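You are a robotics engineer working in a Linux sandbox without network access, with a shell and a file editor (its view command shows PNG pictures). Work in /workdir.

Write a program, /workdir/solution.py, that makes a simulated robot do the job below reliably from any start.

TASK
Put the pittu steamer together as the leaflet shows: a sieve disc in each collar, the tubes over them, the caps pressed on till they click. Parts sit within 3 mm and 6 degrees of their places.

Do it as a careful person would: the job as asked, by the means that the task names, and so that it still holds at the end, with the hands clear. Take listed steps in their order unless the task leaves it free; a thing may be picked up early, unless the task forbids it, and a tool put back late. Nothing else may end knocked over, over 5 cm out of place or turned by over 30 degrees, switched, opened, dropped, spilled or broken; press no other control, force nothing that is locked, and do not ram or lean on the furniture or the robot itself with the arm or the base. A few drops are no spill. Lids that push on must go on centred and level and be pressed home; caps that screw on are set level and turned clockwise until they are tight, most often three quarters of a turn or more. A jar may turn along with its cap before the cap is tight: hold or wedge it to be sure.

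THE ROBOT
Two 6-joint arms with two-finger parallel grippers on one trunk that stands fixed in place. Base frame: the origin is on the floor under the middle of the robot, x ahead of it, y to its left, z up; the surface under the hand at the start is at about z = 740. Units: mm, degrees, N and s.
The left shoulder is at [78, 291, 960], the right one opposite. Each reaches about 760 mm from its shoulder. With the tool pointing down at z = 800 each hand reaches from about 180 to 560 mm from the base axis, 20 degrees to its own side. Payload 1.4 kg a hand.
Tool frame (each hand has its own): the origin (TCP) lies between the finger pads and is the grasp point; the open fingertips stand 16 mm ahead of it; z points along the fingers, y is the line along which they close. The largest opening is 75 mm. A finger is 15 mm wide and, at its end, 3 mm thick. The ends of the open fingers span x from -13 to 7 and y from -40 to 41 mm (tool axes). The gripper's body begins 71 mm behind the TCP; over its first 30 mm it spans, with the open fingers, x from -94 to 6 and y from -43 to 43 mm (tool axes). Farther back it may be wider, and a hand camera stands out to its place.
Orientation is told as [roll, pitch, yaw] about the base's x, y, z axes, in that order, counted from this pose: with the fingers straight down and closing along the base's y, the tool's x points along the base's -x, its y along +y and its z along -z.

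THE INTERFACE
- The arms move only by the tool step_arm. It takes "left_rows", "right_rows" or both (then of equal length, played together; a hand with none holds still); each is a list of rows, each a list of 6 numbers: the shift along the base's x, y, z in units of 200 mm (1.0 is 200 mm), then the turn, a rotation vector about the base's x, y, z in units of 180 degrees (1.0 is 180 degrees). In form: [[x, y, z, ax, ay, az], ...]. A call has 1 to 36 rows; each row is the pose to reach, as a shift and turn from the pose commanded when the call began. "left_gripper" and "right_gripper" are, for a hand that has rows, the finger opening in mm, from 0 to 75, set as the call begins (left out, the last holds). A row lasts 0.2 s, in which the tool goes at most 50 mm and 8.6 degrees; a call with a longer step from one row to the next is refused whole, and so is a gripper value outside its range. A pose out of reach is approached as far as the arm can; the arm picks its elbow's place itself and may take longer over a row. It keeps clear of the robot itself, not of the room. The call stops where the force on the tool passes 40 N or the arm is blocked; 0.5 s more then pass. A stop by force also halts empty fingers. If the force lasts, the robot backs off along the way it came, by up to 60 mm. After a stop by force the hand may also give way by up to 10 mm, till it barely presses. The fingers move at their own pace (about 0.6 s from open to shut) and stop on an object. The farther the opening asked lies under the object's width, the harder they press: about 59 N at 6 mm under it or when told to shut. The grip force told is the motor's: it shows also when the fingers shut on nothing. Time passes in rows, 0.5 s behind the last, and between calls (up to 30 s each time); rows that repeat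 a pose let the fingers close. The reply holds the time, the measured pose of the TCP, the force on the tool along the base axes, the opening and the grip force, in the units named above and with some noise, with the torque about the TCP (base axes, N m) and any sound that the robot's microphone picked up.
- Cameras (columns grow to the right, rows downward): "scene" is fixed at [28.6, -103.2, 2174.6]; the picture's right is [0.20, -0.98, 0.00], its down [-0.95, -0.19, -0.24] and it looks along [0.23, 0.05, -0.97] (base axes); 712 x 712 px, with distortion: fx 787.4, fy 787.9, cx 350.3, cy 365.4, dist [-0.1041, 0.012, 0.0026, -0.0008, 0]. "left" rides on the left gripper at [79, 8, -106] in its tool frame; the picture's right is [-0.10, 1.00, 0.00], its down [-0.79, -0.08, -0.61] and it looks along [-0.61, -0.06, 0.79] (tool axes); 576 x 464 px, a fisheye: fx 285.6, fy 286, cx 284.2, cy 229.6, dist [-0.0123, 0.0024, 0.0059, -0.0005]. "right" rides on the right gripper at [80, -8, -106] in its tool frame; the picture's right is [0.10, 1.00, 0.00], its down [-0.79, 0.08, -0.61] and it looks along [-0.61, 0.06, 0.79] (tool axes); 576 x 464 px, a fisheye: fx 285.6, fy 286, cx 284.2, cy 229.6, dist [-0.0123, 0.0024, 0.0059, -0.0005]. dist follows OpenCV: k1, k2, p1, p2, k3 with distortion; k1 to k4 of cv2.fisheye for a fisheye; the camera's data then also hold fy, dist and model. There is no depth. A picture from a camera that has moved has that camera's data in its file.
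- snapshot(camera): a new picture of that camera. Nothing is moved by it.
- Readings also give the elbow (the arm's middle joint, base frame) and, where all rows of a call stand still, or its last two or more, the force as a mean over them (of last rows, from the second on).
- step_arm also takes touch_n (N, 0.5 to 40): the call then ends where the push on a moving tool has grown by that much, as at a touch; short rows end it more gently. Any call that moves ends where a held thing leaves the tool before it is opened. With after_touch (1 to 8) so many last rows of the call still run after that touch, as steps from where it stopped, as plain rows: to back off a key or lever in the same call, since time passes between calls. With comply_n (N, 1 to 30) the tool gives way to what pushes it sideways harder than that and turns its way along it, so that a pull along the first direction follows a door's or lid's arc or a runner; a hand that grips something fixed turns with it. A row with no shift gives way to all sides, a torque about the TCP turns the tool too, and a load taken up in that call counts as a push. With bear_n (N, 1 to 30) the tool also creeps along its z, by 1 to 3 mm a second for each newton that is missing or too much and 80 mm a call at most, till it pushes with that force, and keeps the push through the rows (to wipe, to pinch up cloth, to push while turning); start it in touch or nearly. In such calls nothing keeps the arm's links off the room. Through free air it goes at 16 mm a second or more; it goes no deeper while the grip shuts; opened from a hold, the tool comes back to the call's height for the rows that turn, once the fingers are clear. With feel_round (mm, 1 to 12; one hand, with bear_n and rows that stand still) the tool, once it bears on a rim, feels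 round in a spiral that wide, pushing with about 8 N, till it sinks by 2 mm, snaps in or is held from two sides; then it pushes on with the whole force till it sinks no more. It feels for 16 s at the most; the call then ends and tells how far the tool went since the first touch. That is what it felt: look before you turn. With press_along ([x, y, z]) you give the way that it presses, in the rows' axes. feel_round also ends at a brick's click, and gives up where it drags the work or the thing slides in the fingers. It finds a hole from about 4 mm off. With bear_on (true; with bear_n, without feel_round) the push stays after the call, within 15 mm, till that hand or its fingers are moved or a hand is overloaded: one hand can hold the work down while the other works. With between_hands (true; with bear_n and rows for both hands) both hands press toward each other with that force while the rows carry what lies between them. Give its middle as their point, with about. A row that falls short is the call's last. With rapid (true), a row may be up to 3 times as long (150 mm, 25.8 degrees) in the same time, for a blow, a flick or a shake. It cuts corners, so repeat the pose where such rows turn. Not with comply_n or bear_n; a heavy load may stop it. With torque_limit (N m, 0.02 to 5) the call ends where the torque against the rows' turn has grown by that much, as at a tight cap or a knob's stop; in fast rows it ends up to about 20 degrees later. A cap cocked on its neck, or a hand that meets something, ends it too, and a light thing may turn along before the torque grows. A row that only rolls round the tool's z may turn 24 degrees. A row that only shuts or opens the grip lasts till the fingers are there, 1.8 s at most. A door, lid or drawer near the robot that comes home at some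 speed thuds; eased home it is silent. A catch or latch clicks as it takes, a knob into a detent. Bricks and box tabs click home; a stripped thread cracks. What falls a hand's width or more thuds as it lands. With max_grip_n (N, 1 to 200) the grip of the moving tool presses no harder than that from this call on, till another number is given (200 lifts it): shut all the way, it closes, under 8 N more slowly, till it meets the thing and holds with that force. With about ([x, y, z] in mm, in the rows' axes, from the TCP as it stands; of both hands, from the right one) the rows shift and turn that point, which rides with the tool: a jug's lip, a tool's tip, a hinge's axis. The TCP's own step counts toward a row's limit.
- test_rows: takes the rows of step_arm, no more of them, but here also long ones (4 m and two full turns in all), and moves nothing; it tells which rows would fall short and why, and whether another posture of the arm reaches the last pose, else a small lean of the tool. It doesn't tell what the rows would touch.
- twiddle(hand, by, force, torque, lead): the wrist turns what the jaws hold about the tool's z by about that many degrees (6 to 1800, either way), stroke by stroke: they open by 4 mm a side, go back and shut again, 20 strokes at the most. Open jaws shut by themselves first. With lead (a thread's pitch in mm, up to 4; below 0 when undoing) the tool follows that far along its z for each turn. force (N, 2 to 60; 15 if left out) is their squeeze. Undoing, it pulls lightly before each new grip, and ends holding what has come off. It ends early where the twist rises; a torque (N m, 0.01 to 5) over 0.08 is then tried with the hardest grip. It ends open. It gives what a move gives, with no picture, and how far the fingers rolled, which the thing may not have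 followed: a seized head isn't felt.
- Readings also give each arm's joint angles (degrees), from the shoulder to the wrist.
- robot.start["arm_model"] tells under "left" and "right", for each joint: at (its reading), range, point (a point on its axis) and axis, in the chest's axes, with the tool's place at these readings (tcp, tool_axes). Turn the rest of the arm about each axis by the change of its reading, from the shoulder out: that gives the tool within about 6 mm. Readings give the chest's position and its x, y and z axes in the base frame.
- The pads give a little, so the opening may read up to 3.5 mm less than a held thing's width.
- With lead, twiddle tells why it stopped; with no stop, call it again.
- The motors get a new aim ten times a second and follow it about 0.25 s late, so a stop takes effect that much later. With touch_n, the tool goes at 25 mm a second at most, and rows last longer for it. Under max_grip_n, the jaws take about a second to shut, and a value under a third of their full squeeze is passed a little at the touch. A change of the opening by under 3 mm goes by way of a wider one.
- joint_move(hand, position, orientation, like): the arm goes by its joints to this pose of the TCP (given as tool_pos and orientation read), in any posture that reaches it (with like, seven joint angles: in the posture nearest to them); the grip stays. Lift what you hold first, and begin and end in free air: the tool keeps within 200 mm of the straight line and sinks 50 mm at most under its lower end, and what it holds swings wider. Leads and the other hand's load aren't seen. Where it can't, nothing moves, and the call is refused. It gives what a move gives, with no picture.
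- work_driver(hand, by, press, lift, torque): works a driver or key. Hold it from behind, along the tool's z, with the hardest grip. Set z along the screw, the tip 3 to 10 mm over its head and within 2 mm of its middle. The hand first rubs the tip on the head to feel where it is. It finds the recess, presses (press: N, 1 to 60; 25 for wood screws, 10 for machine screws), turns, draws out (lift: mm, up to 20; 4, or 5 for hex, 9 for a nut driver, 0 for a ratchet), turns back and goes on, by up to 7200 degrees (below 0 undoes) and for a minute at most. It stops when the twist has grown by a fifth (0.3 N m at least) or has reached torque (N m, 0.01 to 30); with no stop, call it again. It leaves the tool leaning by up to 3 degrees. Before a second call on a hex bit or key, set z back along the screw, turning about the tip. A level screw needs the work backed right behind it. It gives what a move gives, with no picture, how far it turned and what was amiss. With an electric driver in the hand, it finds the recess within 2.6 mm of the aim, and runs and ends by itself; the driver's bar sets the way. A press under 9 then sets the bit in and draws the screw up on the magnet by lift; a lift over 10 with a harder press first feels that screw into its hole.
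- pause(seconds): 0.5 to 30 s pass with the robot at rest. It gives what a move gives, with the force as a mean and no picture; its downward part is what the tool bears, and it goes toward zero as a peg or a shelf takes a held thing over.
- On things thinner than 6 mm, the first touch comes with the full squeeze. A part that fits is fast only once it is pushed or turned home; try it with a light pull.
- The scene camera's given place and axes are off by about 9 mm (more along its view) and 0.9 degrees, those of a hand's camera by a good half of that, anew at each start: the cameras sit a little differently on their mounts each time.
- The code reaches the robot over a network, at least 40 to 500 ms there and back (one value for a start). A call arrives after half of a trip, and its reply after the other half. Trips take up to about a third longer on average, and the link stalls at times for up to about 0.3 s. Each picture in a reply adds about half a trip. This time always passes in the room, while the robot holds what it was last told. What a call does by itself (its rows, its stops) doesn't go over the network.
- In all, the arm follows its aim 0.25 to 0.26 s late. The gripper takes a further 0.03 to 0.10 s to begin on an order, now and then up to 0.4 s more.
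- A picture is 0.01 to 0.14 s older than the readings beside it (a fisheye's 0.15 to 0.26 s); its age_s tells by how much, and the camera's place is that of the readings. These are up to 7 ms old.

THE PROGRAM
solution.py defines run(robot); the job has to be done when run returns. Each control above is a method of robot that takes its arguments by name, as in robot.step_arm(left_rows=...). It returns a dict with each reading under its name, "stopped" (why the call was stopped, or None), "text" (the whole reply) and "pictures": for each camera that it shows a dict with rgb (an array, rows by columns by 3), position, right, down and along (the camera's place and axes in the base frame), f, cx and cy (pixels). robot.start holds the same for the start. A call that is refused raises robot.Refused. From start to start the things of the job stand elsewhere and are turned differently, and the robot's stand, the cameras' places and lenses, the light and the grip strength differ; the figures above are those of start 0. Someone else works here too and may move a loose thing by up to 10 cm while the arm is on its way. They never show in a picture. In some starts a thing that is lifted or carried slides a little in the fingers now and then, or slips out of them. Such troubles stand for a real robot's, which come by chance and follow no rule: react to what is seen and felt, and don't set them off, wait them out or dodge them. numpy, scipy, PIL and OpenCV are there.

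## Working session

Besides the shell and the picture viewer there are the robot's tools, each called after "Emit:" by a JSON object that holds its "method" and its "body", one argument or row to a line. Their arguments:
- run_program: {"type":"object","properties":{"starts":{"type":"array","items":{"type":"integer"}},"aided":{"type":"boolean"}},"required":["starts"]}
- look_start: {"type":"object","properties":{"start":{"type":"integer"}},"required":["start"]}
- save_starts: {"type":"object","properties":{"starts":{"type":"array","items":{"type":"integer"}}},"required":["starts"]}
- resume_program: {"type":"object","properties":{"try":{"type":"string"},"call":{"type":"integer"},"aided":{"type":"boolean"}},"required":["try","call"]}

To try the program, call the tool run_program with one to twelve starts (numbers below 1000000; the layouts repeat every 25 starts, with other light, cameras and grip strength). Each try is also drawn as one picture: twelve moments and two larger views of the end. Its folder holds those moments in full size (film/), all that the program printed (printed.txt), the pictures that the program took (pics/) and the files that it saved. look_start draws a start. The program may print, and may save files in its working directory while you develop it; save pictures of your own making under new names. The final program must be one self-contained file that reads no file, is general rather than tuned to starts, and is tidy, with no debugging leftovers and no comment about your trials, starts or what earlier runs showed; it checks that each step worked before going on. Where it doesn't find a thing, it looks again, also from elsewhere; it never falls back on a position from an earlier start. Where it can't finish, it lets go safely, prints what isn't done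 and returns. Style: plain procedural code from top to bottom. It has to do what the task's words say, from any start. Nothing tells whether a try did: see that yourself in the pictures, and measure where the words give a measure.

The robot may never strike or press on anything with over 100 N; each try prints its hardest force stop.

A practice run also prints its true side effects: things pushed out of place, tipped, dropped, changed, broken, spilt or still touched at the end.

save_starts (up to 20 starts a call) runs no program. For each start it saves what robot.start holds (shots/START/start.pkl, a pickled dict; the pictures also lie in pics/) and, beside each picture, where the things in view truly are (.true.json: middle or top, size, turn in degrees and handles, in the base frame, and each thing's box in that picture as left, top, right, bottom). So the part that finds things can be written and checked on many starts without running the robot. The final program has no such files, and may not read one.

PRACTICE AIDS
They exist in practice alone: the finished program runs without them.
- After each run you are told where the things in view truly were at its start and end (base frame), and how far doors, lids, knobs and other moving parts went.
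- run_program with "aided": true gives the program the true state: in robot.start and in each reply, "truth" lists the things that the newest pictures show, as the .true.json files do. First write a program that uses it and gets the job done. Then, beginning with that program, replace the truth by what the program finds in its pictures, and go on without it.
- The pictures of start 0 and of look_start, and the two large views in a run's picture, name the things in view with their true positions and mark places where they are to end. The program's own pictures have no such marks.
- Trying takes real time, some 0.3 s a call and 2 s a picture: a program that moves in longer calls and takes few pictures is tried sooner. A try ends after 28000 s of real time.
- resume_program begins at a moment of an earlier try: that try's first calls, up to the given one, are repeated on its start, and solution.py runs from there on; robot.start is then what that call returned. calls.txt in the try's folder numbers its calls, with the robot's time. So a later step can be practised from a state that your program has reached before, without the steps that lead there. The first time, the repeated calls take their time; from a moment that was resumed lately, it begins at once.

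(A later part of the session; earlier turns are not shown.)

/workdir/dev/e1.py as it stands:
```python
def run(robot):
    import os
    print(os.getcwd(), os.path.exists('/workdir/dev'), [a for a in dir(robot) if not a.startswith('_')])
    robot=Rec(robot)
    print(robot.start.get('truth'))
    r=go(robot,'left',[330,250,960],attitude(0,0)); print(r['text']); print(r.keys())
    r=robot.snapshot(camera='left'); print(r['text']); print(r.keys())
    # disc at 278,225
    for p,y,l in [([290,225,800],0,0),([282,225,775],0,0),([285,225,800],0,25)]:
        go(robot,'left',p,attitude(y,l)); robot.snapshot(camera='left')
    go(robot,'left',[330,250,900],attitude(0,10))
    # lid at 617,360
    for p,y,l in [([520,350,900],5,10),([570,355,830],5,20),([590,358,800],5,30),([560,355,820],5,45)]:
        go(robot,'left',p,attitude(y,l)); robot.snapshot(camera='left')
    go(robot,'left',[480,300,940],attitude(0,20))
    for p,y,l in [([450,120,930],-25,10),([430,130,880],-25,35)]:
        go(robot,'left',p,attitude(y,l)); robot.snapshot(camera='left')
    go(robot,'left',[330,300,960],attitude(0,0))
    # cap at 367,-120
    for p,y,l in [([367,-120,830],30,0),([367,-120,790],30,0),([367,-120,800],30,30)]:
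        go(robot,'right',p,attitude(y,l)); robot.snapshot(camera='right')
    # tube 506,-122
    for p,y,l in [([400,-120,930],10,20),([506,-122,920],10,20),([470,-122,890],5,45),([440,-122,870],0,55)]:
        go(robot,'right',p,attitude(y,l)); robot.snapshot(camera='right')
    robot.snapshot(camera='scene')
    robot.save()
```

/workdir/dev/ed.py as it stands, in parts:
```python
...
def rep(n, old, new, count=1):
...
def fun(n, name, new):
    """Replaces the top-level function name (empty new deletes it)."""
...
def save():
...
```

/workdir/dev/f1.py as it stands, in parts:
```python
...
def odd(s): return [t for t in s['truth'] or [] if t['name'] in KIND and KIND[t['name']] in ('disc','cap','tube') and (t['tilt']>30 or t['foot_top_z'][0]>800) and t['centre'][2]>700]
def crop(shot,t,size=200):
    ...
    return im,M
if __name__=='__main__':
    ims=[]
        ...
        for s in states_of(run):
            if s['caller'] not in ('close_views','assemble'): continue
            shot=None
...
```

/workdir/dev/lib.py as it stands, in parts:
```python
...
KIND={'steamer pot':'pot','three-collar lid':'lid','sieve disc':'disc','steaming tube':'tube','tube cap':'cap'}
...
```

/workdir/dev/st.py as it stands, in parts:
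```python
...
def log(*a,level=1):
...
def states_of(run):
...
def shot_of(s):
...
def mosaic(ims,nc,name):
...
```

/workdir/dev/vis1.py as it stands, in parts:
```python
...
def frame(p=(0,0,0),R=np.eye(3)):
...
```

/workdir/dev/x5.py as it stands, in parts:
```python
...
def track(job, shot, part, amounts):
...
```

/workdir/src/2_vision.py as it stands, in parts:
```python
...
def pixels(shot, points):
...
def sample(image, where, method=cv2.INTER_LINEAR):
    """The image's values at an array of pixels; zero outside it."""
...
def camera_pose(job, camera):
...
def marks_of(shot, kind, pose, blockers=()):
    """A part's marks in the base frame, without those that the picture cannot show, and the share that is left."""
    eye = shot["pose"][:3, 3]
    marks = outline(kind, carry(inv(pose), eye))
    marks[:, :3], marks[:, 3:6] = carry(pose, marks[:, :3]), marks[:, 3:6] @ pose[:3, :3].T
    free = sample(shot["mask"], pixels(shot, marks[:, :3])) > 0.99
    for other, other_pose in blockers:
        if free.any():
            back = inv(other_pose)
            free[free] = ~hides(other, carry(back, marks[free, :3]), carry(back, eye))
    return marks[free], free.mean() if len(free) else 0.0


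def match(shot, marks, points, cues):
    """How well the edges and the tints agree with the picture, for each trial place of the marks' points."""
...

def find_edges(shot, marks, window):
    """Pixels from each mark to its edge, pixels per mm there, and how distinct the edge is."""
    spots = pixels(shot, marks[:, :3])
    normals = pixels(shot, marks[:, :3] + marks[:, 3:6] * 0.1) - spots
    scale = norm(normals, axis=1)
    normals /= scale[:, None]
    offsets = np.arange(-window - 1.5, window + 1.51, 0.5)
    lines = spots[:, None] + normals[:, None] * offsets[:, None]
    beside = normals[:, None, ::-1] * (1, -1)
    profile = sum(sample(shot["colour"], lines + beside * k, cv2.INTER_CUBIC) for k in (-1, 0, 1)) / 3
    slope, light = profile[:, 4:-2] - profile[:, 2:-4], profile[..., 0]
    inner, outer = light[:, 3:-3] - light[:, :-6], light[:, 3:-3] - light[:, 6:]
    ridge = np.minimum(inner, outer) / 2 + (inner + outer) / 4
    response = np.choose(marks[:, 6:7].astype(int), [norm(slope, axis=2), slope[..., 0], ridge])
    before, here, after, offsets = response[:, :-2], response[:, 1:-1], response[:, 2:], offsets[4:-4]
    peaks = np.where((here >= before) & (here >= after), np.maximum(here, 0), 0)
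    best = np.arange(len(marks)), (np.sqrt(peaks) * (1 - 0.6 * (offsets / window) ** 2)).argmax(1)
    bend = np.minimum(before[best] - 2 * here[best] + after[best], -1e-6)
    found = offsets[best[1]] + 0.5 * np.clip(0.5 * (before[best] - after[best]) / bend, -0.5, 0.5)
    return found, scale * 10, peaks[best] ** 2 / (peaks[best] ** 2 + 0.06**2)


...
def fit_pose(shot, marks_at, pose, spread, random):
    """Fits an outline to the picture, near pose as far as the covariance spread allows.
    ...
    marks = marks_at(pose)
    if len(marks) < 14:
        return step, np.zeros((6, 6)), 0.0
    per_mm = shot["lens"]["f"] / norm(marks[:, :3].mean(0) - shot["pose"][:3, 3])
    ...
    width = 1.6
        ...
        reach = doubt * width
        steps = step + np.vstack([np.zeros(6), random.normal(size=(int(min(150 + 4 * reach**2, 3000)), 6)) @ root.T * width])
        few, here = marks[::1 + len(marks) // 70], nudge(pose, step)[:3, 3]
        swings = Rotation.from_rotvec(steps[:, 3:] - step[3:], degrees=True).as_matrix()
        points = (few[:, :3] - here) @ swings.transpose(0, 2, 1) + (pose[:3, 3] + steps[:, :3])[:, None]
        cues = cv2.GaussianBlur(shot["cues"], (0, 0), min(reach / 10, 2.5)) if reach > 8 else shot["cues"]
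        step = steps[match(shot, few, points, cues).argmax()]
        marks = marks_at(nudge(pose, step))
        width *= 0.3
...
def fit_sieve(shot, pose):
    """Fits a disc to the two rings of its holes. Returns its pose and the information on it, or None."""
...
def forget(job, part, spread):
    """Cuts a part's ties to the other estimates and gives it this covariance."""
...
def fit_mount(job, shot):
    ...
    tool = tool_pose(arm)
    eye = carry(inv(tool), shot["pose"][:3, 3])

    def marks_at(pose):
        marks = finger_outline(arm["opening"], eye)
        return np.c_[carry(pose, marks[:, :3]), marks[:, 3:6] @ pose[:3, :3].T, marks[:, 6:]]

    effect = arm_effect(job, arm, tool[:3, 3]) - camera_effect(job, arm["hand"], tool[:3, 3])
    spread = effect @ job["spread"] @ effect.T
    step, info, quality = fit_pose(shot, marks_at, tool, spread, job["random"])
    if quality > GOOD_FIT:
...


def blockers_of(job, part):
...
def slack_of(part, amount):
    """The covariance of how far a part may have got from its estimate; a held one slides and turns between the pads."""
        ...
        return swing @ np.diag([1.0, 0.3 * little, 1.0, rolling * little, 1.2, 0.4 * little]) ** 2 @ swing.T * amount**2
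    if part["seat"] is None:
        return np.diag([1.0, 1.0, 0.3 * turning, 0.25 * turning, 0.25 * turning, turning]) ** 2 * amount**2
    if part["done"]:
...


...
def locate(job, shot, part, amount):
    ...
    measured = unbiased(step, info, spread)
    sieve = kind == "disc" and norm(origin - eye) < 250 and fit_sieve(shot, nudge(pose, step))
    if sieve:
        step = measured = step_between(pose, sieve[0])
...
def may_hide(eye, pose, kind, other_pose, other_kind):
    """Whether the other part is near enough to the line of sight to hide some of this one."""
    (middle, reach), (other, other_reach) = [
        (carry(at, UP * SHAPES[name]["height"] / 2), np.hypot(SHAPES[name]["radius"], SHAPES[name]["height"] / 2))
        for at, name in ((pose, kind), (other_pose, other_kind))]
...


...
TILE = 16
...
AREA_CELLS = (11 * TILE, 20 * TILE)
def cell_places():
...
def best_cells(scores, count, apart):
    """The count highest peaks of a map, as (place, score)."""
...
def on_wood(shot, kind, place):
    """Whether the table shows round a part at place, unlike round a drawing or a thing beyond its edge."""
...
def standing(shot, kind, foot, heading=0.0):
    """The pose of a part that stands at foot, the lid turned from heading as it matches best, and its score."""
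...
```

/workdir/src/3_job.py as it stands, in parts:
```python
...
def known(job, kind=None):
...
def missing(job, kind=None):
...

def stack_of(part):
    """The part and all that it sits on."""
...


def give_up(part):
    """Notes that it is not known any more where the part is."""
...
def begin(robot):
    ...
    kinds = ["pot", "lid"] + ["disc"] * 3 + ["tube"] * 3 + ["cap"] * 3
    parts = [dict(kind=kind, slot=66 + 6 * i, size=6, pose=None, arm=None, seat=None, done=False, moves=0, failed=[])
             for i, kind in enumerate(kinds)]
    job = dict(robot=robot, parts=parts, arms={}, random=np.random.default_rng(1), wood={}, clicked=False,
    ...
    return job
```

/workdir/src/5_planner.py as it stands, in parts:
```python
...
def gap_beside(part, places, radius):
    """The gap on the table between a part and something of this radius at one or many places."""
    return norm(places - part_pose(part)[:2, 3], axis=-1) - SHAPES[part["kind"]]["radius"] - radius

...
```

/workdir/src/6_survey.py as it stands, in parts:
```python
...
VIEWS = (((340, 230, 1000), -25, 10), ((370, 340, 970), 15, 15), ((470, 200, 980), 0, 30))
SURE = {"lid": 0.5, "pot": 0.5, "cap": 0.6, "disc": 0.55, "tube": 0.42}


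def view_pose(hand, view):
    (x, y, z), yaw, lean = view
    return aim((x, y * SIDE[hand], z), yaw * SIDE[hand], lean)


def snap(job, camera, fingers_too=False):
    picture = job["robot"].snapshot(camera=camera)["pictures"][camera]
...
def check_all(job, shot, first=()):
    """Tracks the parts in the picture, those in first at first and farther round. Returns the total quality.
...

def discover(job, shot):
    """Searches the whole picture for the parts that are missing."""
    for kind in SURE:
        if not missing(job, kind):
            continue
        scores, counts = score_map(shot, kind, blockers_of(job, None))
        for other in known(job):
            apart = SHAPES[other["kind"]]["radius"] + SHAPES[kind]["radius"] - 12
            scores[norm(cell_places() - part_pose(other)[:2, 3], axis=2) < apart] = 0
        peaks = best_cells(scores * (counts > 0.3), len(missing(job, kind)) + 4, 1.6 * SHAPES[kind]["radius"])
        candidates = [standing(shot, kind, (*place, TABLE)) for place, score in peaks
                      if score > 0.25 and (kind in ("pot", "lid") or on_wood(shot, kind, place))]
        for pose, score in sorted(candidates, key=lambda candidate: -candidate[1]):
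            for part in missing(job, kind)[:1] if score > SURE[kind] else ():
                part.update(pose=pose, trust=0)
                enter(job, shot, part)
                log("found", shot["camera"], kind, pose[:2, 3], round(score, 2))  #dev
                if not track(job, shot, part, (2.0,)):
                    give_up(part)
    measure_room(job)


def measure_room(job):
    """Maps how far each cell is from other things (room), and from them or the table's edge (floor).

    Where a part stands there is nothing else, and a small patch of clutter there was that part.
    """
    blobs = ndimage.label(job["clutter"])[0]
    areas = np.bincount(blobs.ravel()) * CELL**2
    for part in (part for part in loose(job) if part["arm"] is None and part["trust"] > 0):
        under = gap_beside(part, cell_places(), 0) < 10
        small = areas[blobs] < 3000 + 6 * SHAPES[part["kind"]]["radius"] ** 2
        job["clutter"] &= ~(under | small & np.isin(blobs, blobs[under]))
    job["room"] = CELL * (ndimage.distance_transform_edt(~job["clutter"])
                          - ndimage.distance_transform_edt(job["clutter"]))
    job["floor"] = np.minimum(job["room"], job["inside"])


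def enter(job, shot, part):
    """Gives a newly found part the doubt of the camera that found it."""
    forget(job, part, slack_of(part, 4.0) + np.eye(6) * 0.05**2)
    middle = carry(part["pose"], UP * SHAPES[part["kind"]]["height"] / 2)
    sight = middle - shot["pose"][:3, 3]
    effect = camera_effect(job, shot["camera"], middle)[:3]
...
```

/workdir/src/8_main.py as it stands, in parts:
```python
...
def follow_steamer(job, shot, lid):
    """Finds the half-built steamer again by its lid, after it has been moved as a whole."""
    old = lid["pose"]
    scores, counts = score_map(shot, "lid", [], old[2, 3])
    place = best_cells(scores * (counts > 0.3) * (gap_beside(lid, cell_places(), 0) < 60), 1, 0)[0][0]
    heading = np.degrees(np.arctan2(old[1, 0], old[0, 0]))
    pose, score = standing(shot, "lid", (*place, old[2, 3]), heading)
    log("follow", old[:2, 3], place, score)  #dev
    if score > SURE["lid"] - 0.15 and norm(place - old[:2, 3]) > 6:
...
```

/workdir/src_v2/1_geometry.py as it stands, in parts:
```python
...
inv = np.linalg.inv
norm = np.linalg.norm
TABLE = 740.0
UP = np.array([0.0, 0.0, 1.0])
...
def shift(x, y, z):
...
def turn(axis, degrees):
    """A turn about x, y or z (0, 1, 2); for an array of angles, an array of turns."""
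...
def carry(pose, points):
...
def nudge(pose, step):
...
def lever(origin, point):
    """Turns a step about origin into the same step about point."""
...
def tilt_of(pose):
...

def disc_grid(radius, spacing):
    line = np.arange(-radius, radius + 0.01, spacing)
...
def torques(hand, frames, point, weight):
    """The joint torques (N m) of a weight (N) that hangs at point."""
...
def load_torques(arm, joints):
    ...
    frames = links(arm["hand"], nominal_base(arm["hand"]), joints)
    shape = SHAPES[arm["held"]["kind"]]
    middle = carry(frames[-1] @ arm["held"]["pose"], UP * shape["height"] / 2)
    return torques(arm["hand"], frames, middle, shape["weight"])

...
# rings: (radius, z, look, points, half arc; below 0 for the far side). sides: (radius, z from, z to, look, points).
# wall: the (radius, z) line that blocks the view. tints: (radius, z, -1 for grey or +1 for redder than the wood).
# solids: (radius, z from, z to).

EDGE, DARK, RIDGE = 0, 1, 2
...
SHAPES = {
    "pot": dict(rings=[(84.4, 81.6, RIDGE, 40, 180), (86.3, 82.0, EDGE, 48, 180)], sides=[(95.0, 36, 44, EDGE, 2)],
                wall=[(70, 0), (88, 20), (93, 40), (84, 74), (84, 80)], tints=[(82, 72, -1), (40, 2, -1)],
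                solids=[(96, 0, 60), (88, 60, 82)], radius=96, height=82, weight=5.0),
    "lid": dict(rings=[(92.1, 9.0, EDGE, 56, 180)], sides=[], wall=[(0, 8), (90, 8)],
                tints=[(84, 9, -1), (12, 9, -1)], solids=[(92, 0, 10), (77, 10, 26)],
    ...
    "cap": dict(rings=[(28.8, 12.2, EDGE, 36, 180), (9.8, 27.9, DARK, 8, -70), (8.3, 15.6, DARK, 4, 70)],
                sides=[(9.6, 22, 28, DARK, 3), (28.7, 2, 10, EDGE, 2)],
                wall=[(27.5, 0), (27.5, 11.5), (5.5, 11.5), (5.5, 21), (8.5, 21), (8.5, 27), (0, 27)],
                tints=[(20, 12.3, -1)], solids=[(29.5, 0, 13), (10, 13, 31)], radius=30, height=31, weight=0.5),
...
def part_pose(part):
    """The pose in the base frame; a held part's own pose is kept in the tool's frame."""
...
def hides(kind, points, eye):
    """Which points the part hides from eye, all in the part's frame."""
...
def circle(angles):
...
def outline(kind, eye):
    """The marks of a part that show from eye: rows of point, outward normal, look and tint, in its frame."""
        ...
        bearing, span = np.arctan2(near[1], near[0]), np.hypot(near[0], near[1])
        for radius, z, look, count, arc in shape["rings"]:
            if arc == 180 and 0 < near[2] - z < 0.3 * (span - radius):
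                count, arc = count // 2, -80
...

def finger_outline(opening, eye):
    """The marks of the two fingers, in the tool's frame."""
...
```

View /tmp/a.png

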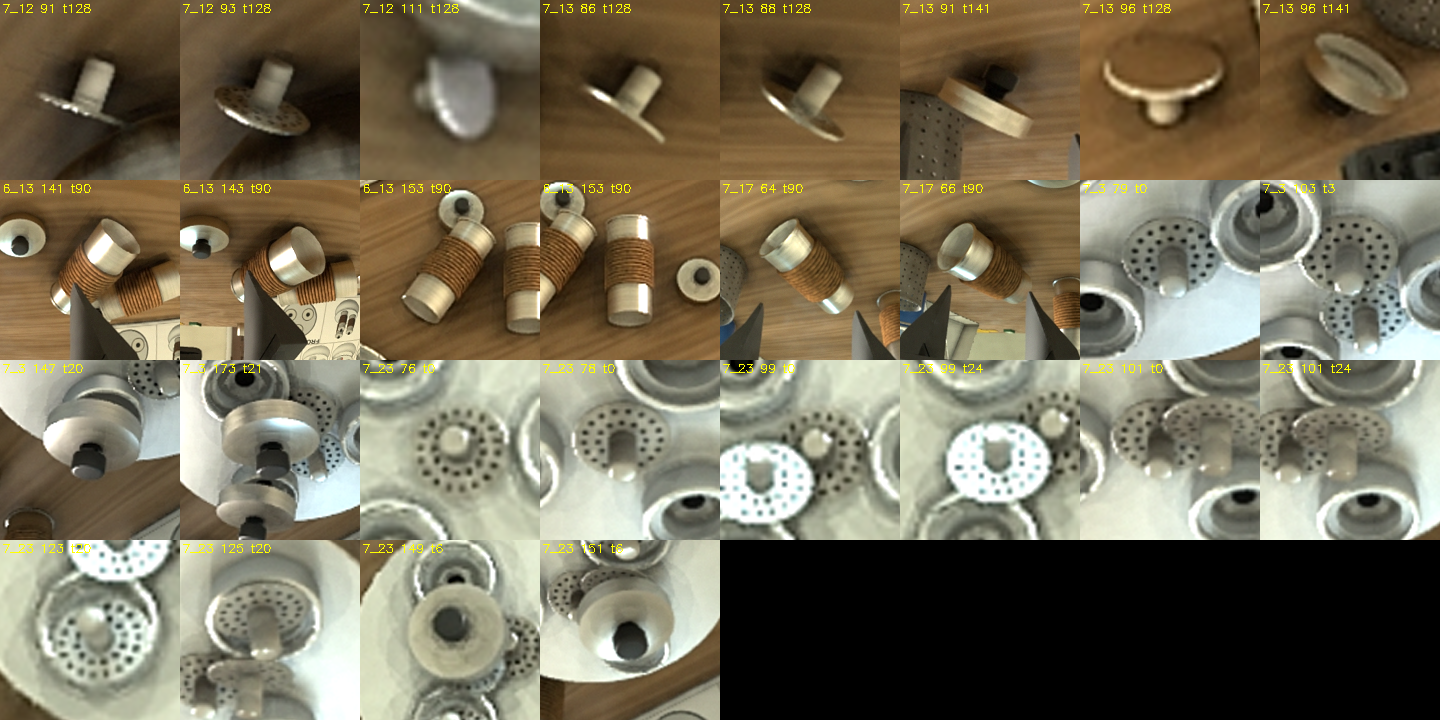

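```bash
cd /workdir && cp -r src src_v3 && cat > /tmp/e.py <<'EOF'
import sys; sys.path.insert(0,'/workdir/dev')
from ed import *
# ---- geometry
rep(1,'''def disc_grid(''','''def untwisted(pose):
    """The pose without its turn about its own axis, and the heading toward which that axis leans."""
    heading = np.degrees(np.arctan2(pose[1, 2], pose[0, 2]))
    return shift(*pose[:3, 3]) @ turn(2, heading) @ turn(1, tilt_of(pose)) @ turn(2, -heading), heading


def yaw_of(pose):
    return np.degrees(np.arctan2(pose[1, 0], pose[0, 0]))


def disc_grid(''')
rep(1,'''# wall: the (radius, z) line''','''# under: rings that count only from low down. wall: the (radius, z) line''')
rep(1,''' that blocks the view. tints: (radius, z, -1 for grey or +1 for redder than the wood).
# solids: (radius, z from, z to).''',''' that blocks the view.
# tints: (radius, z, -1 for grey or +1 for redder than the wood). solids: (radius, z from, z to).''')
rep(1,'''                sides=[(9.6, 22, 28, DARK, 3), (28.7, 2, 10, EDGE, 2)],
''','''                sides=[(9.6, 22, 28, DARK, 3), (28.7, 2, 10, EDGE, 2)], under=[(28.8, 0.0, EDGE, 30, 180)],
''')
rep(1,'''in shape["rings"]:
''','''in shape["rings"] + shape.get("under", []) * int(near[2] < 0.3 * span):
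''')
rep(1,'''def finger_outline(''','''def placed(marks, pose):
    return np.c_[carry(pose, marks[:, :3]), marks[:, 3:6] @ pose[:3, :3].T, marks[:, 6:]]


def skin(kind):
    """Points on the outside of a part, in its frame."""
    solids = SHAPES[kind]["solids"]
    floor = disc_grid(solids[0][0] - 5, 25)
    rings = [circle(np.linspace(0, 2 * np.pi, int(radius / 4) + 4, endpoint=False)) * radius + UP * z
             for radius, low, high in solids for z in np.linspace(low, high, int((high - low) / 30) + 2)]
    return np.vstack(rings + [np.c_[floor, np.zeros(len(floor))]])


def middle_of(kind, pose):
    return carry(pose, UP * SHAPES[kind]["height"] / 2)


def finger_outline(''')
fun(5,'skin','')
rep(1,'''    shape = SHAPES[arm["held"]["kind"]]
    middle = carry(frames[-1] @ arm["held"]["pose"], UP * shape["height"] / 2)
    return torques(arm["hand"], frames, middle, shape["weight"])''','''    kind = arm["held"]["kind"]
    return torques(arm["hand"], frames, middle_of(kind, frames[-1] @ arm["held"]["pose"]), SHAPES[kind]["weight"])''')
# ---- vision
rep(2,'''    marks = outline(kind, carry(inv(pose), eye))
    marks[:, :3], marks[:, 3:6] = carry(pose, marks[:, :3]), marks[:, 3:6] @ pose[:3, :3].T
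''','''    marks = placed(outline(kind, carry(inv(pose), eye)), pose)
''')
rep(2,'''    eye = carry(inv(tool), shot["pose"][:3, 3])

    def marks_at(pose):
        marks = finger_outline(arm["opening"], eye)
        return np.c_[carry(pose, marks[:, :3]), marks[:, 3:6] @ pose[:3, :3].T, marks[:, 6:]]

''','''    marks = finger_outline(arm["opening"], carry(inv(tool), shot["pose"][:3, 3]))
''')
rep(2,'fit_pose(shot, marks_at, tool, spread','fit_pose(shot, lambda at: placed(marks, at), tool, spread')
rep(2,'''def find_edges(''','''def match_steps(shot, marks, origin, steps, blur):
    """The match for each of many steps about origin, with the picture's cues blurred by so many pixels."""
    few, swings = marks[::1 + len(marks) // 70], Rotation.from_rotvec(steps[:, 3:], degrees=True).as_matrix()
    points = (few[:, :3] - origin) @ swings.transpose(0, 2, 1) + (origin + steps[:, :3])[:, None]
    return match(shot, few, points, cv2.GaussianBlur(shot["cues"], (0, 0), blur) if blur > 0.8 else shot["cues"])


def find_edges(''')
rep(2,'''        steps = step + np.vstack([np.zeros(6), random.normal(size=(int(min(150 + 4 * reach**2, 3000)), 6)) @ root.T * width])
        few, here = marks[::1 + len(marks) // 70], nudge(pose, step)[:3, 3]
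        swings = Rotation.from_rotvec(steps[:, 3:] - step[3:], degrees=True).as_matrix()
        points = (few[:, :3] - here) @ swings.transpose(0, 2, 1) + (pose[:3, 3] + steps[:, :3])[:, None]
        cues = cv2.GaussianBlur(shot["cues"], (0, 0), min(reach / 10, 2.5)) if reach > 8 else shot["cues"]
        step = steps[match(shot, few, points, cues).argmax()]
''','''        steps = np.vstack([np.zeros(6), random.normal(size=(int(min(150 + 4 * reach**2, 3000)), 6)) @ root.T * width])
        step = step + steps[match_steps(shot, marks, pose[:3, 3] + step[:3], steps, min(reach / 10, 2.5)).argmax()]
''')
rep(2,'''    if part["seat"] is None:
        return np.diag''','''    if astray(part):
        swing = lever(middle_of(part["kind"], part["pose"]), part["pose"][:3, 3])
        return swing @ np.diag([1.0, 1.0, 0.8 * little, 1.2 * little, 1.2 * little, 1.5]) ** 2 @ swing.T * amount**2
    if part["seat"] is None:
        return np.diag''')
rep(2,'''    sieve = kind == "disc" and norm(origin - eye) < 250 and fit_sieve(shot, nudge(pose, step))
''','''    face_shows = norm(origin - eye) < min(250, 5 * carry(inv(pose), eye)[2])
    sieve = kind == "disc" and face_shows and fit_sieve(shot, nudge(pose, step))
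''')
rep(2,'''        (carry(at, UP * SHAPES[name]["height"] / 2), np.hypot''','''        (middle_of(name, at), np.hypot''')
fun(2,'score_map','''
def score_map(shot, kind, blockers, rest, region):
    """For each cell of the region, how well the part would match there and how much the picture counts.

    rest is the part's pose where it lies over the origin.
    """
    places, scores, counts = cell_places(), np.zeros(AREA_CELLS), np.zeros(AREA_CELLS)
    eye = shot["pose"][:3, 3]
    for i in range(0, AREA_CELLS[0], TILE):
        for j in range(0, AREA_CELLS[1], TILE):
            tile = np.s_[i:i + TILE, j:j + TILE]
            cells = np.c_[places[tile].reshape(-1, 2), np.zeros(TILE * TILE)]
            pose, offsets = shift(*cells.mean(0)) @ rest, cells - cells.mean(0)
            middle = middle_of(kind, pose)
            size = SHAPES[kind]["radius"] * shot["lens"]["f"] / norm(middle - eye)
            if size < 7 or not region[tile].any() or not sample(shot["mask"], pixels(shot, middle + offsets[::5])).any():
                continue
            marks = outline(kind, carry(inv(pose), eye))
            if kind == "lid":
                marks = marks[(norm(marks[:, :2], axis=1) > 80) | (marks[:, 7] != 0)]
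            marks = placed(marks[::1 + len(marks) // 60], pose)
            points = offsets[:, None] + marks[:, :3]
            few = points[:, ::6].reshape(-1, 3)
            free = sample(shot["mask"], pixels(shot, few)) > 0.99
            for other, at in blockers:
                if may_hide(eye, pose, "pot", at, other):
                    free &= ~hides(other, carry(inv(at), few), carry(inv(at), eye))
            share = free.reshape(len(cells), -1).mean(1)
            scores[tile] = (match(shot, marks, points, shot["cues"]) / np.maximum(share, 0.6)).reshape(TILE, TILE)
            counts[tile] = (np.clip(2 * share - 0.6, 0, 1) * min(size / 14, 1)).reshape(TILE, TILE)
    return scores, counts * region
''')
fun(2,'standing','''
def best_turn(shot, kind, pose):
    """The pose, a lid's turned about its axis as it matches best, and its score."""
    options = []
    for yaw in range(-60, 60, 6) if kind == "lid" else (0,):
        turned = pose @ turn(2, float(yaw))
        marks = marks_of(shot, kind, turned)[0]
        trials = marks[:, :3] + np.c_[disc_grid(4, 2), np.zeros(13)][:, None]
        options.append((turned, match(shot, marks, trials, shot["cues"]).max() if len(marks) >= 14 else 0.0))
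    return max(options, key=lambda option: option[1])


def polish(shots, kind, pose, blockers, random):
    """The pose near this one that matches all the pictures best, and its score."""
    for width in (4.0, 3.0, 2.0, 1.2, 0.7):
        steps = np.vstack([np.zeros(6), random.normal(size=(400, 6)) * (1, 1, 1, 1.5, 1.5, 1.5) * width])
        middle, total, weights = middle_of(kind, pose), np.zeros(len(steps)), 0.5
        for shot in shots:
            marks, share = marks_of(shot, kind, pose, blockers)
            per_mm = shot["lens"]["f"] / norm(middle - shot["pose"][:3, 3])
            weight = np.clip(2 * share - 0.6, 0, 1) * min(per_mm, 1) ** 2 * 2
            if len(marks) >= 14:
                total += weight * match_steps(shot, marks, middle, steps, 0.7 * per_mm * width)
                weights += weight
        pose = shift(*middle) @ nudge(np.eye(4), steps[total.argmax()]) @ shift(*-middle) @ pose
    return pose, total.max() / weights
''')
# ---- job
rep(3,'''def stack_of(''','''def astray(part):
    """Whether the part has fallen over or lies on another."""
    return part["seat"] is None and part["arm"] is None and part["pose"][2, 3] > TABLE + 12


def stack_of(''')
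rep(3,'''done=False, moves=0, failed=[])
''','''done=False,
                  moves=0, hunts=0, failed=[])''')
rep(3,'''failed=[])             for i, kind''','''failed=[]) for i, kind''')
# ---- survey
rep(6,'''"tube": 0.42}
''','''"tube": 0.42}
FALLS = {  # how a fallen part may lie: the height of what bears it, and its tilt
    "pot": ((0, 12), (0, 24)),
    "lid": ((0, 14), (0, 28), (0, 42), (0, 56), (80, 0), (66, 12)),
    "disc": ((0, 128), (84, 0), (86, 22), (97, 0)),
    "cap": ((0, 141), (84, 20), (99, 0), (205, 0), (190, 25)),
    "tube": ((0, 90), (84, 0), (99, 0), (99, 90)),
}
''')
fun(6,'discover','''
def discover(job, shot):
    """Searches the whole picture for the missing parts, standing on the table."""
    for kind in (kind for kind in SURE if missing(job, kind)):
        radius, vacant = SHAPES[kind]["radius"], np.ones(AREA_CELLS, bool)
        for other in known(job):
            vacant &= gap_beside(other, cell_places(), radius) > -12
        scores, counts = score_map(shot, kind, blockers_of(job, None), shift(0, 0, TABLE), vacant)
        peaks = best_cells(scores * (counts > 0.3), len(missing(job, kind)) + 4, 1.6 * radius)
        candidates = [best_turn(shot, kind, shift(*place, TABLE)) for place, score in peaks
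                      if score > 0.25 and (kind in ("pot", "lid") or on_wood(shot, kind, place))]
        for pose, score in sorted(candidates, key=lambda candidate: -candidate[1]):
            for part in missing(job, kind)[:1] if score > SURE[kind] else ():
                part.update(pose=pose, trust=0)
                enter(job, shot, part)
                log("found", shot["camera"], kind, pose[:2, 3], round(score, 2))  #dev
                if not track(job, shot, part, (2.0,)):
                    give_up(part)
    measure_room(job)


def resting(kind, support, tilt):
    """The pose of a part that lies over the origin at this tilt, its lowest point at the height of support."""
    pose = turn(1, float(tilt)) @ shift(0, 0, -SHAPES[kind]["height"] / 2)
    return shift(0, 0, support - carry(pose, skin(kind))[:, 2].min()) @ pose


def hunt(job, shots, part):
    """Searches several pictures together for a missing part that has fallen over or lies on the steamer."""
    kind, blockers, candidates = part["kind"], blockers_of(job, None), []
    shots = [dict(shot, sharp=shot["cues"], cues=cv2.GaussianBlur(shot["cues"], (0, 0), 1.2)) for shot in shots]
    on_pot = sum((gap_beside(pot, cell_places(), 0) < 5 for pot in known(job, "pot")), np.zeros(AREA_CELLS)) > 0
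    for support, tilt in FALLS[kind]:
        region = on_pot if support else (job["floor"] > -20) & ~on_pot
        for heading in range(0, 360, 360 if tilt == 0 else 45 if tilt < 30 else 15):
            rest = turn(2, float(heading)) @ resting(kind, TABLE + support, tilt)
            maps = np.array([score_map(shot, kind, blockers, rest, region) for shot in shots])
            scores = maps.prod(1).sum(0) / (maps[:, 1].sum(0) + 0.7)
            candidates += [(shift(*place, 0) @ rest, score) for place, score in best_cells(scores, 4, 30)]
    candidates = [(pose, score) for pose, score in candidates if all(
        norm(middle_of(kind, pose) - middle_of(other, at)) > SHAPES[kind]["radius"] * (other not in ("pot", "lid"))
        for other, at in blockers)]
    shots = [dict(shot, cues=shot["sharp"]) for shot in shots]
    fits = [polish(shots, kind, best_turn(shots[0], kind, pose)[0], blockers, job["random"])
            for pose, score in sorted(candidates, key=lambda candidate: -candidate[1])[:16] if score > 0]
    job["fits"] = candidates, fits  #dev
    pose, score = max([(None, 0.0), *fits], key=lambda fit: fit[1])
    part["hunts"] += 1
    log("hunted", kind, score, pose is not None and (middle_of(kind, pose), tilt_of(pose)))  #dev
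    if score > 0.3:
        part.update(pose=pose, trust=2)
        forget(job, part, slack_of(part, 2.0))
''')
rep(6,'''    middle = carry(part["pose"], UP * SHAPES[part["kind"]]["height"] / 2)
''','''    middle = middle_of(part["kind"], part["pose"])
''')
rep(5,'''    return norm(places - part_pose(part)[:2, 3], axis=-1) - SHAPES[part["kind"]]["radius"] - radius''','''    shape, pose = SHAPES[part["kind"]], part_pose(part)
    reach = np.hypot(shape["radius"], shape["height"] / 2 * norm(pose[:2, 2]))
    return norm(places - middle_of(part["kind"], pose)[:2], axis=-1) - reach - radius''')
rep(8,'''    old = lid["pose"]
    scores, counts = score_map(shot, "lid", [], old[2, 3])
    place = best_cells(scores * (counts > 0.3) * (gap_beside(lid, cell_places(), 0) < 60), 1, 0)[0][0]
    heading = np.degrees(np.arctan2(old[1, 0], old[0, 0]))
    pose, score = standing(shot, "lid", (*place, old[2, 3]), heading)
''','''    old = lid["pose"]
    rest = shift(-old[0, 3], -old[1, 3], 0) @ old
    scores, counts = score_map(shot, "lid", [], rest, gap_beside(lid, cell_places(), 0) < 60)
    place = best_cells(scores * (counts > 0.3), 1, 0)[0][0]
    pose, score = best_turn(shot, "lid", shift(*place, 0) @ rest)
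''')
save()
EOF
python /tmp/e.py && cd dev && cat > f2.py <<'EOF'
from st import *
from f1 import odd, crop
def draw(shot,kind,pose,t):
    im,M=crop(shot,t,180); marks=marks_of(shot,kind,pose)[0]
    for u in pixels(shot,marks[marks[:,7]==0,:3]): v=M@np.r_[u,1]; cv2.circle(im,(int(v[0]),int(v[1])),1,(0,255,0),-1)
    return im
def one(run):
    S=[s for s in states_of(run) if s['caller']=='assemble'][-7:]
    S=S[[s['camera'] for s in S].index('scene'):]; shots=[]
    for s in S:
        shot=shot_of(s); check_all(s['job'],shot); shots.append(shot)
    job=S[-1]['job']; T={tuple(t['centre']):t for s in S for t in odd(s)}; ims=[]
    for shot in shots[:1]: shot['pose']=camera_pose(job,'scene')
    for p in job['parts']: p['hunts']=0
    for shot in shots: discover(job,shot)
    print(run,'missing',[p['kind'] for p in missing(job)],'truth',[(KIND[t['name']],t['centre'],t['tilt'],t['yaw']) for t in T.values()])
    for part in missing(job):
        t0=time.time(); hunt(job,shots,part); k=part['kind']; c,f=job['fits']
        print('  ',k,f'{time.time()-t0:.0f}s',[(round(float(sc),2),*middle_of(k,p).round().astype(int).tolist(),round(tilt_of(p)),round(untwisted(p)[1])) for p,sc in sorted(f,key=lambda x:-x[1])[:9]],flush=True)
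        if part['pose'] is not None:
            t=dict(centre=middle_of(k,part['pose']),size=[2*SHAPES[k]['radius'],SHAPES[k]['height']])
            ims+=[draw(shot,k,part['pose'],t) for shot in sorted(shots,key=lambda s:-(marks_of(s,k,part['pose'])[1]>0.6)*s['lens']['f']/norm(s['pose'][:3,3]-t['centre']))[:3]]
    return ims
if __name__=='__main__':
    from multiprocessing import Pool
    mosaic(sum(Pool(2).map(one,sys.argv[1:],1),[]),9,'/tmp/a.png')
EOF
time python f2.py 017_start12 017_start13 016_start12 016_start13 016_start17 017_start3 017_start23
```

```text
017_start13 missing ['disc', 'cap'] truth [('disc', [560.0, 414.0, 751.0], 128, -36.0), ('cap', [452.0, -501.0, 757.0], 141, -142.0)]
   disc 210s [(0.64, 520, 273, 751, 136, 35), (0.59, 528, 263, 748, 123, -5), (0.59, 528, 270, 749, 123, 15), (0.58, 584, 340, 754, 131, 36), (0.57, 526, 264, 747, 130, 3), (0.55, 592, 329, 751, 117, 1), (0.55, 590, 340, 754, 123, 18), (0.49, 588, 339, 750, 119, 37), (0.44, 593, 330, 746, 121, 1)]
017_start12 missing ['disc'] truth [('disc', [364.0, -31.0, 750.0], 128, -66.0)]
   disc 221s [(0.62, 479, 281, 748, 123, 2), (0.61, 478, 291, 752, 113, 30), (0.61, 479, 289, 749, 116, 24), (0.61, 477, 291, 749, 124, 30), (0.6, 538, 224, 751, 132, 20), (0.58, 541, 220, 751, 122, 7), (0.57, 541, 225, 748, 125, 22), (0.54, 543, 221, 751, 111, 7), (0.54, 547, 219, 748, 110, 0)]
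016_start13 missing ['tube', 'tube', 'tube'] truth [('tube', [533.0, -243.0, 770.0], 90, -151.0), ('tube', [481.0, -326.0, 770.0], 90, 62.0)]
   tube 242s [(0.26, 533, -241, 772, 91, 119), (0.25, 533, -241, 771, 91, 119), (0.2, 483, -325, 768, 89, 151), (0.19, 483, -326, 767, 90, 152), (0.19, 532, -241, 772, 89, -62), (0.17, 485, -327, 771, 91, -26), (0.13, 549, 439, 758, 99, -93), (0.12, 595, 388, 760, 96, 65), (0.12, 547, 429, 759, 80, 97)]
016_start12 missing ['tube', 'tube'] truth [('tube', [496.0, -237.0, 770.0], 90, -35.0), ('tube', [453.0, -378.0, 770.0], 90, -75.0)]
   tube 252s [(0.62, 497, -234, 770, 87, 57), (0.62, 496, -234, 771, 87, 57), (0.62, 498, -233, 769, 86, 58), (0.55, 450, -373, 773, 89, -163), (0.54, 496, -234, 772, 93, -125), (0.53, 454, -376, 767, 89, -164), (0.53, 496, -234, 771, 93, -124), (0.52, 494, -234, 774, 91, -125), (0.37, 455, -375, 770, 83, 18)]
Still running in the background as job /tmp/bash_jobs.1000/8e4dfa69c73e (pid 6314).
```

```bash
cd /workdir; ls; ls src src_v3 dev versions tools; cat /tmp/bash_jobs.1000/8e4dfa69c73e/stdout; cat /tmp/bash_jobs.1000/8e4dfa69c73e/rc; wc -l src/*
```

```text
__pycache__
build.sh
dev
pics
runs
shots
solution.py
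src
src_v1
src_v2
src_v3
start0
tools
versions
view
dev:
V.pkl
base0.py
cam0.py
devhead.py
devtail.py
e1.py
e2.py
e3.py
e4.py
ed.py
f1.py
f2.py
fing.py
geo.pkl
lib.py
mounts.pkl
off.pkl
play.py
r1.py
r2.py
r3.py
replay.py
s1.py
s2.py
s3.py
s4.py
s5.py
s6.py
s7.py
s8.py
s9.py
st.py
t1.py
t10.py
t11.py
t12.py
t13.py
t14.py
t15.py
t16.py
t17.py
t2.py
t3.py
t4.py
t5.py
t6.py
t7.py
t8.py
t9.py
u1.py
u2.py
u3.py
u3_0.pkl
u3_13.pkl
u3b.py
u4.py
vis0.py
vis1.py
x1.py
x2.py
x3.py
x4.py
x5.py

src:
1_geometry.py
2_vision.py
3_job.py
4_motion.py
5_planner.py
6_survey.py
7_handling.py
8_main.py

src_v3:
1_geometry.py
2_vision.py
3_job.py
4_motion.py
5_planner.py
6_survey.py
7_handling.py
8_main.py

tools:
crop.py
kin.py
mont.py
sum.sh

versions:
v013.py
v014.py
v015.py
v016.py
v017.py
017_start13 missing ['disc', 'cap'] truth [('disc', [560.0, 414.0, 751.0], 128, -36.0), ('cap', [452.0, -501.0, 757.0], 141, -142.0)]
   disc 210s [(0.64, 520, 273, 751, 136, 35), (0.59, 528, 263, 748, 123, -5), (0.59, 528, 270, 749, 123, 15), (0.58, 584, 340, 754, 131, 36), (0.57, 526, 264, 747, 130, 3), (0.55, 592, 329, 751, 117, 1), (0.55, 590, 340, 754, 123, 18), (0.49, 588, 339, 750, 119, 37), (0.44, 593, 330, 746, 121, 1)]
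017_start12 missing ['disc'] truth [('disc', [364.0, -31.0, 750.0], 128, -66.0)]
   disc 221s [(0.62, 479, 281, 748, 123, 2), (0.61, 478, 291, 752, 113, 30), (0.61, 479, 289, 749, 116, 24), (0.61, 477, 291, 749, 124, 30), (0.6, 538, 224, 751, 132, 20), (0.58, 541, 220, 751, 122, 7), (0.57, 541, 225, 748, 125, 22), (0.54, 543, 221, 751, 111, 7), (0.54, 547, 219, 748, 110, 0)]
016_start13 missing ['tube', 'tube', 'tube'] truth [('tube', [533.0, -243.0, 770.0], 90, -151.0), ('tube', [481.0, -326.0, 770.0], 90, 62.0)]
   tube 242s [(0.26, 533, -241, 772, 91, 119), (0.25, 533, -241, 771, 91, 119), (0.2, 483, -325, 768, 89, 151), (0.19, 483, -326, 767, 90, 152), (0.19, 532, -241, 772, 89, -62), (0.17, 485, -327, 771, 91, -26), (0.13, 549, 439, 758, 99, -93), (0.12, 595, 388, 760, 96, 65), (0.12, 547, 429, 759, 80, 97)]
016_start12 missing ['tube', 'tube'] truth [('tube', [496.0, -237.0, 770.0], 90, -35.0), ('tube', [453.0, -378.0, 770.0], 90, -75.0)]
   tube 252s [(0.62, 497, -234, 770, 87, 57), (0.62, 496, -234, 771, 87, 57), (0.62, 498, -233, 769, 86, 58), (0.55, 450, -373, 773, 89, -163), (0.54, 496, -234, 772, 93, -125), (0.53, 454, -376, 767, 89, -164), (0.53, 496, -234, 771, 93, -124), (0.52, 494, -234, 774, 91, -125), (0.37, 455, -375, 770, 83, 18)]
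  350 src/1_geometry.py
  485 src/2_vision.py
   85 src/3_job.py
  120 src/4_motion.py
  284 src/5_planner.py
  212 src/6_survey.py
  231 src/7_handling.py
   93 src/8_main.py
 1860 totalcat: /tmp/bash_jobs.1000/8e4dfa69c73e/rc: No such file or directory
```

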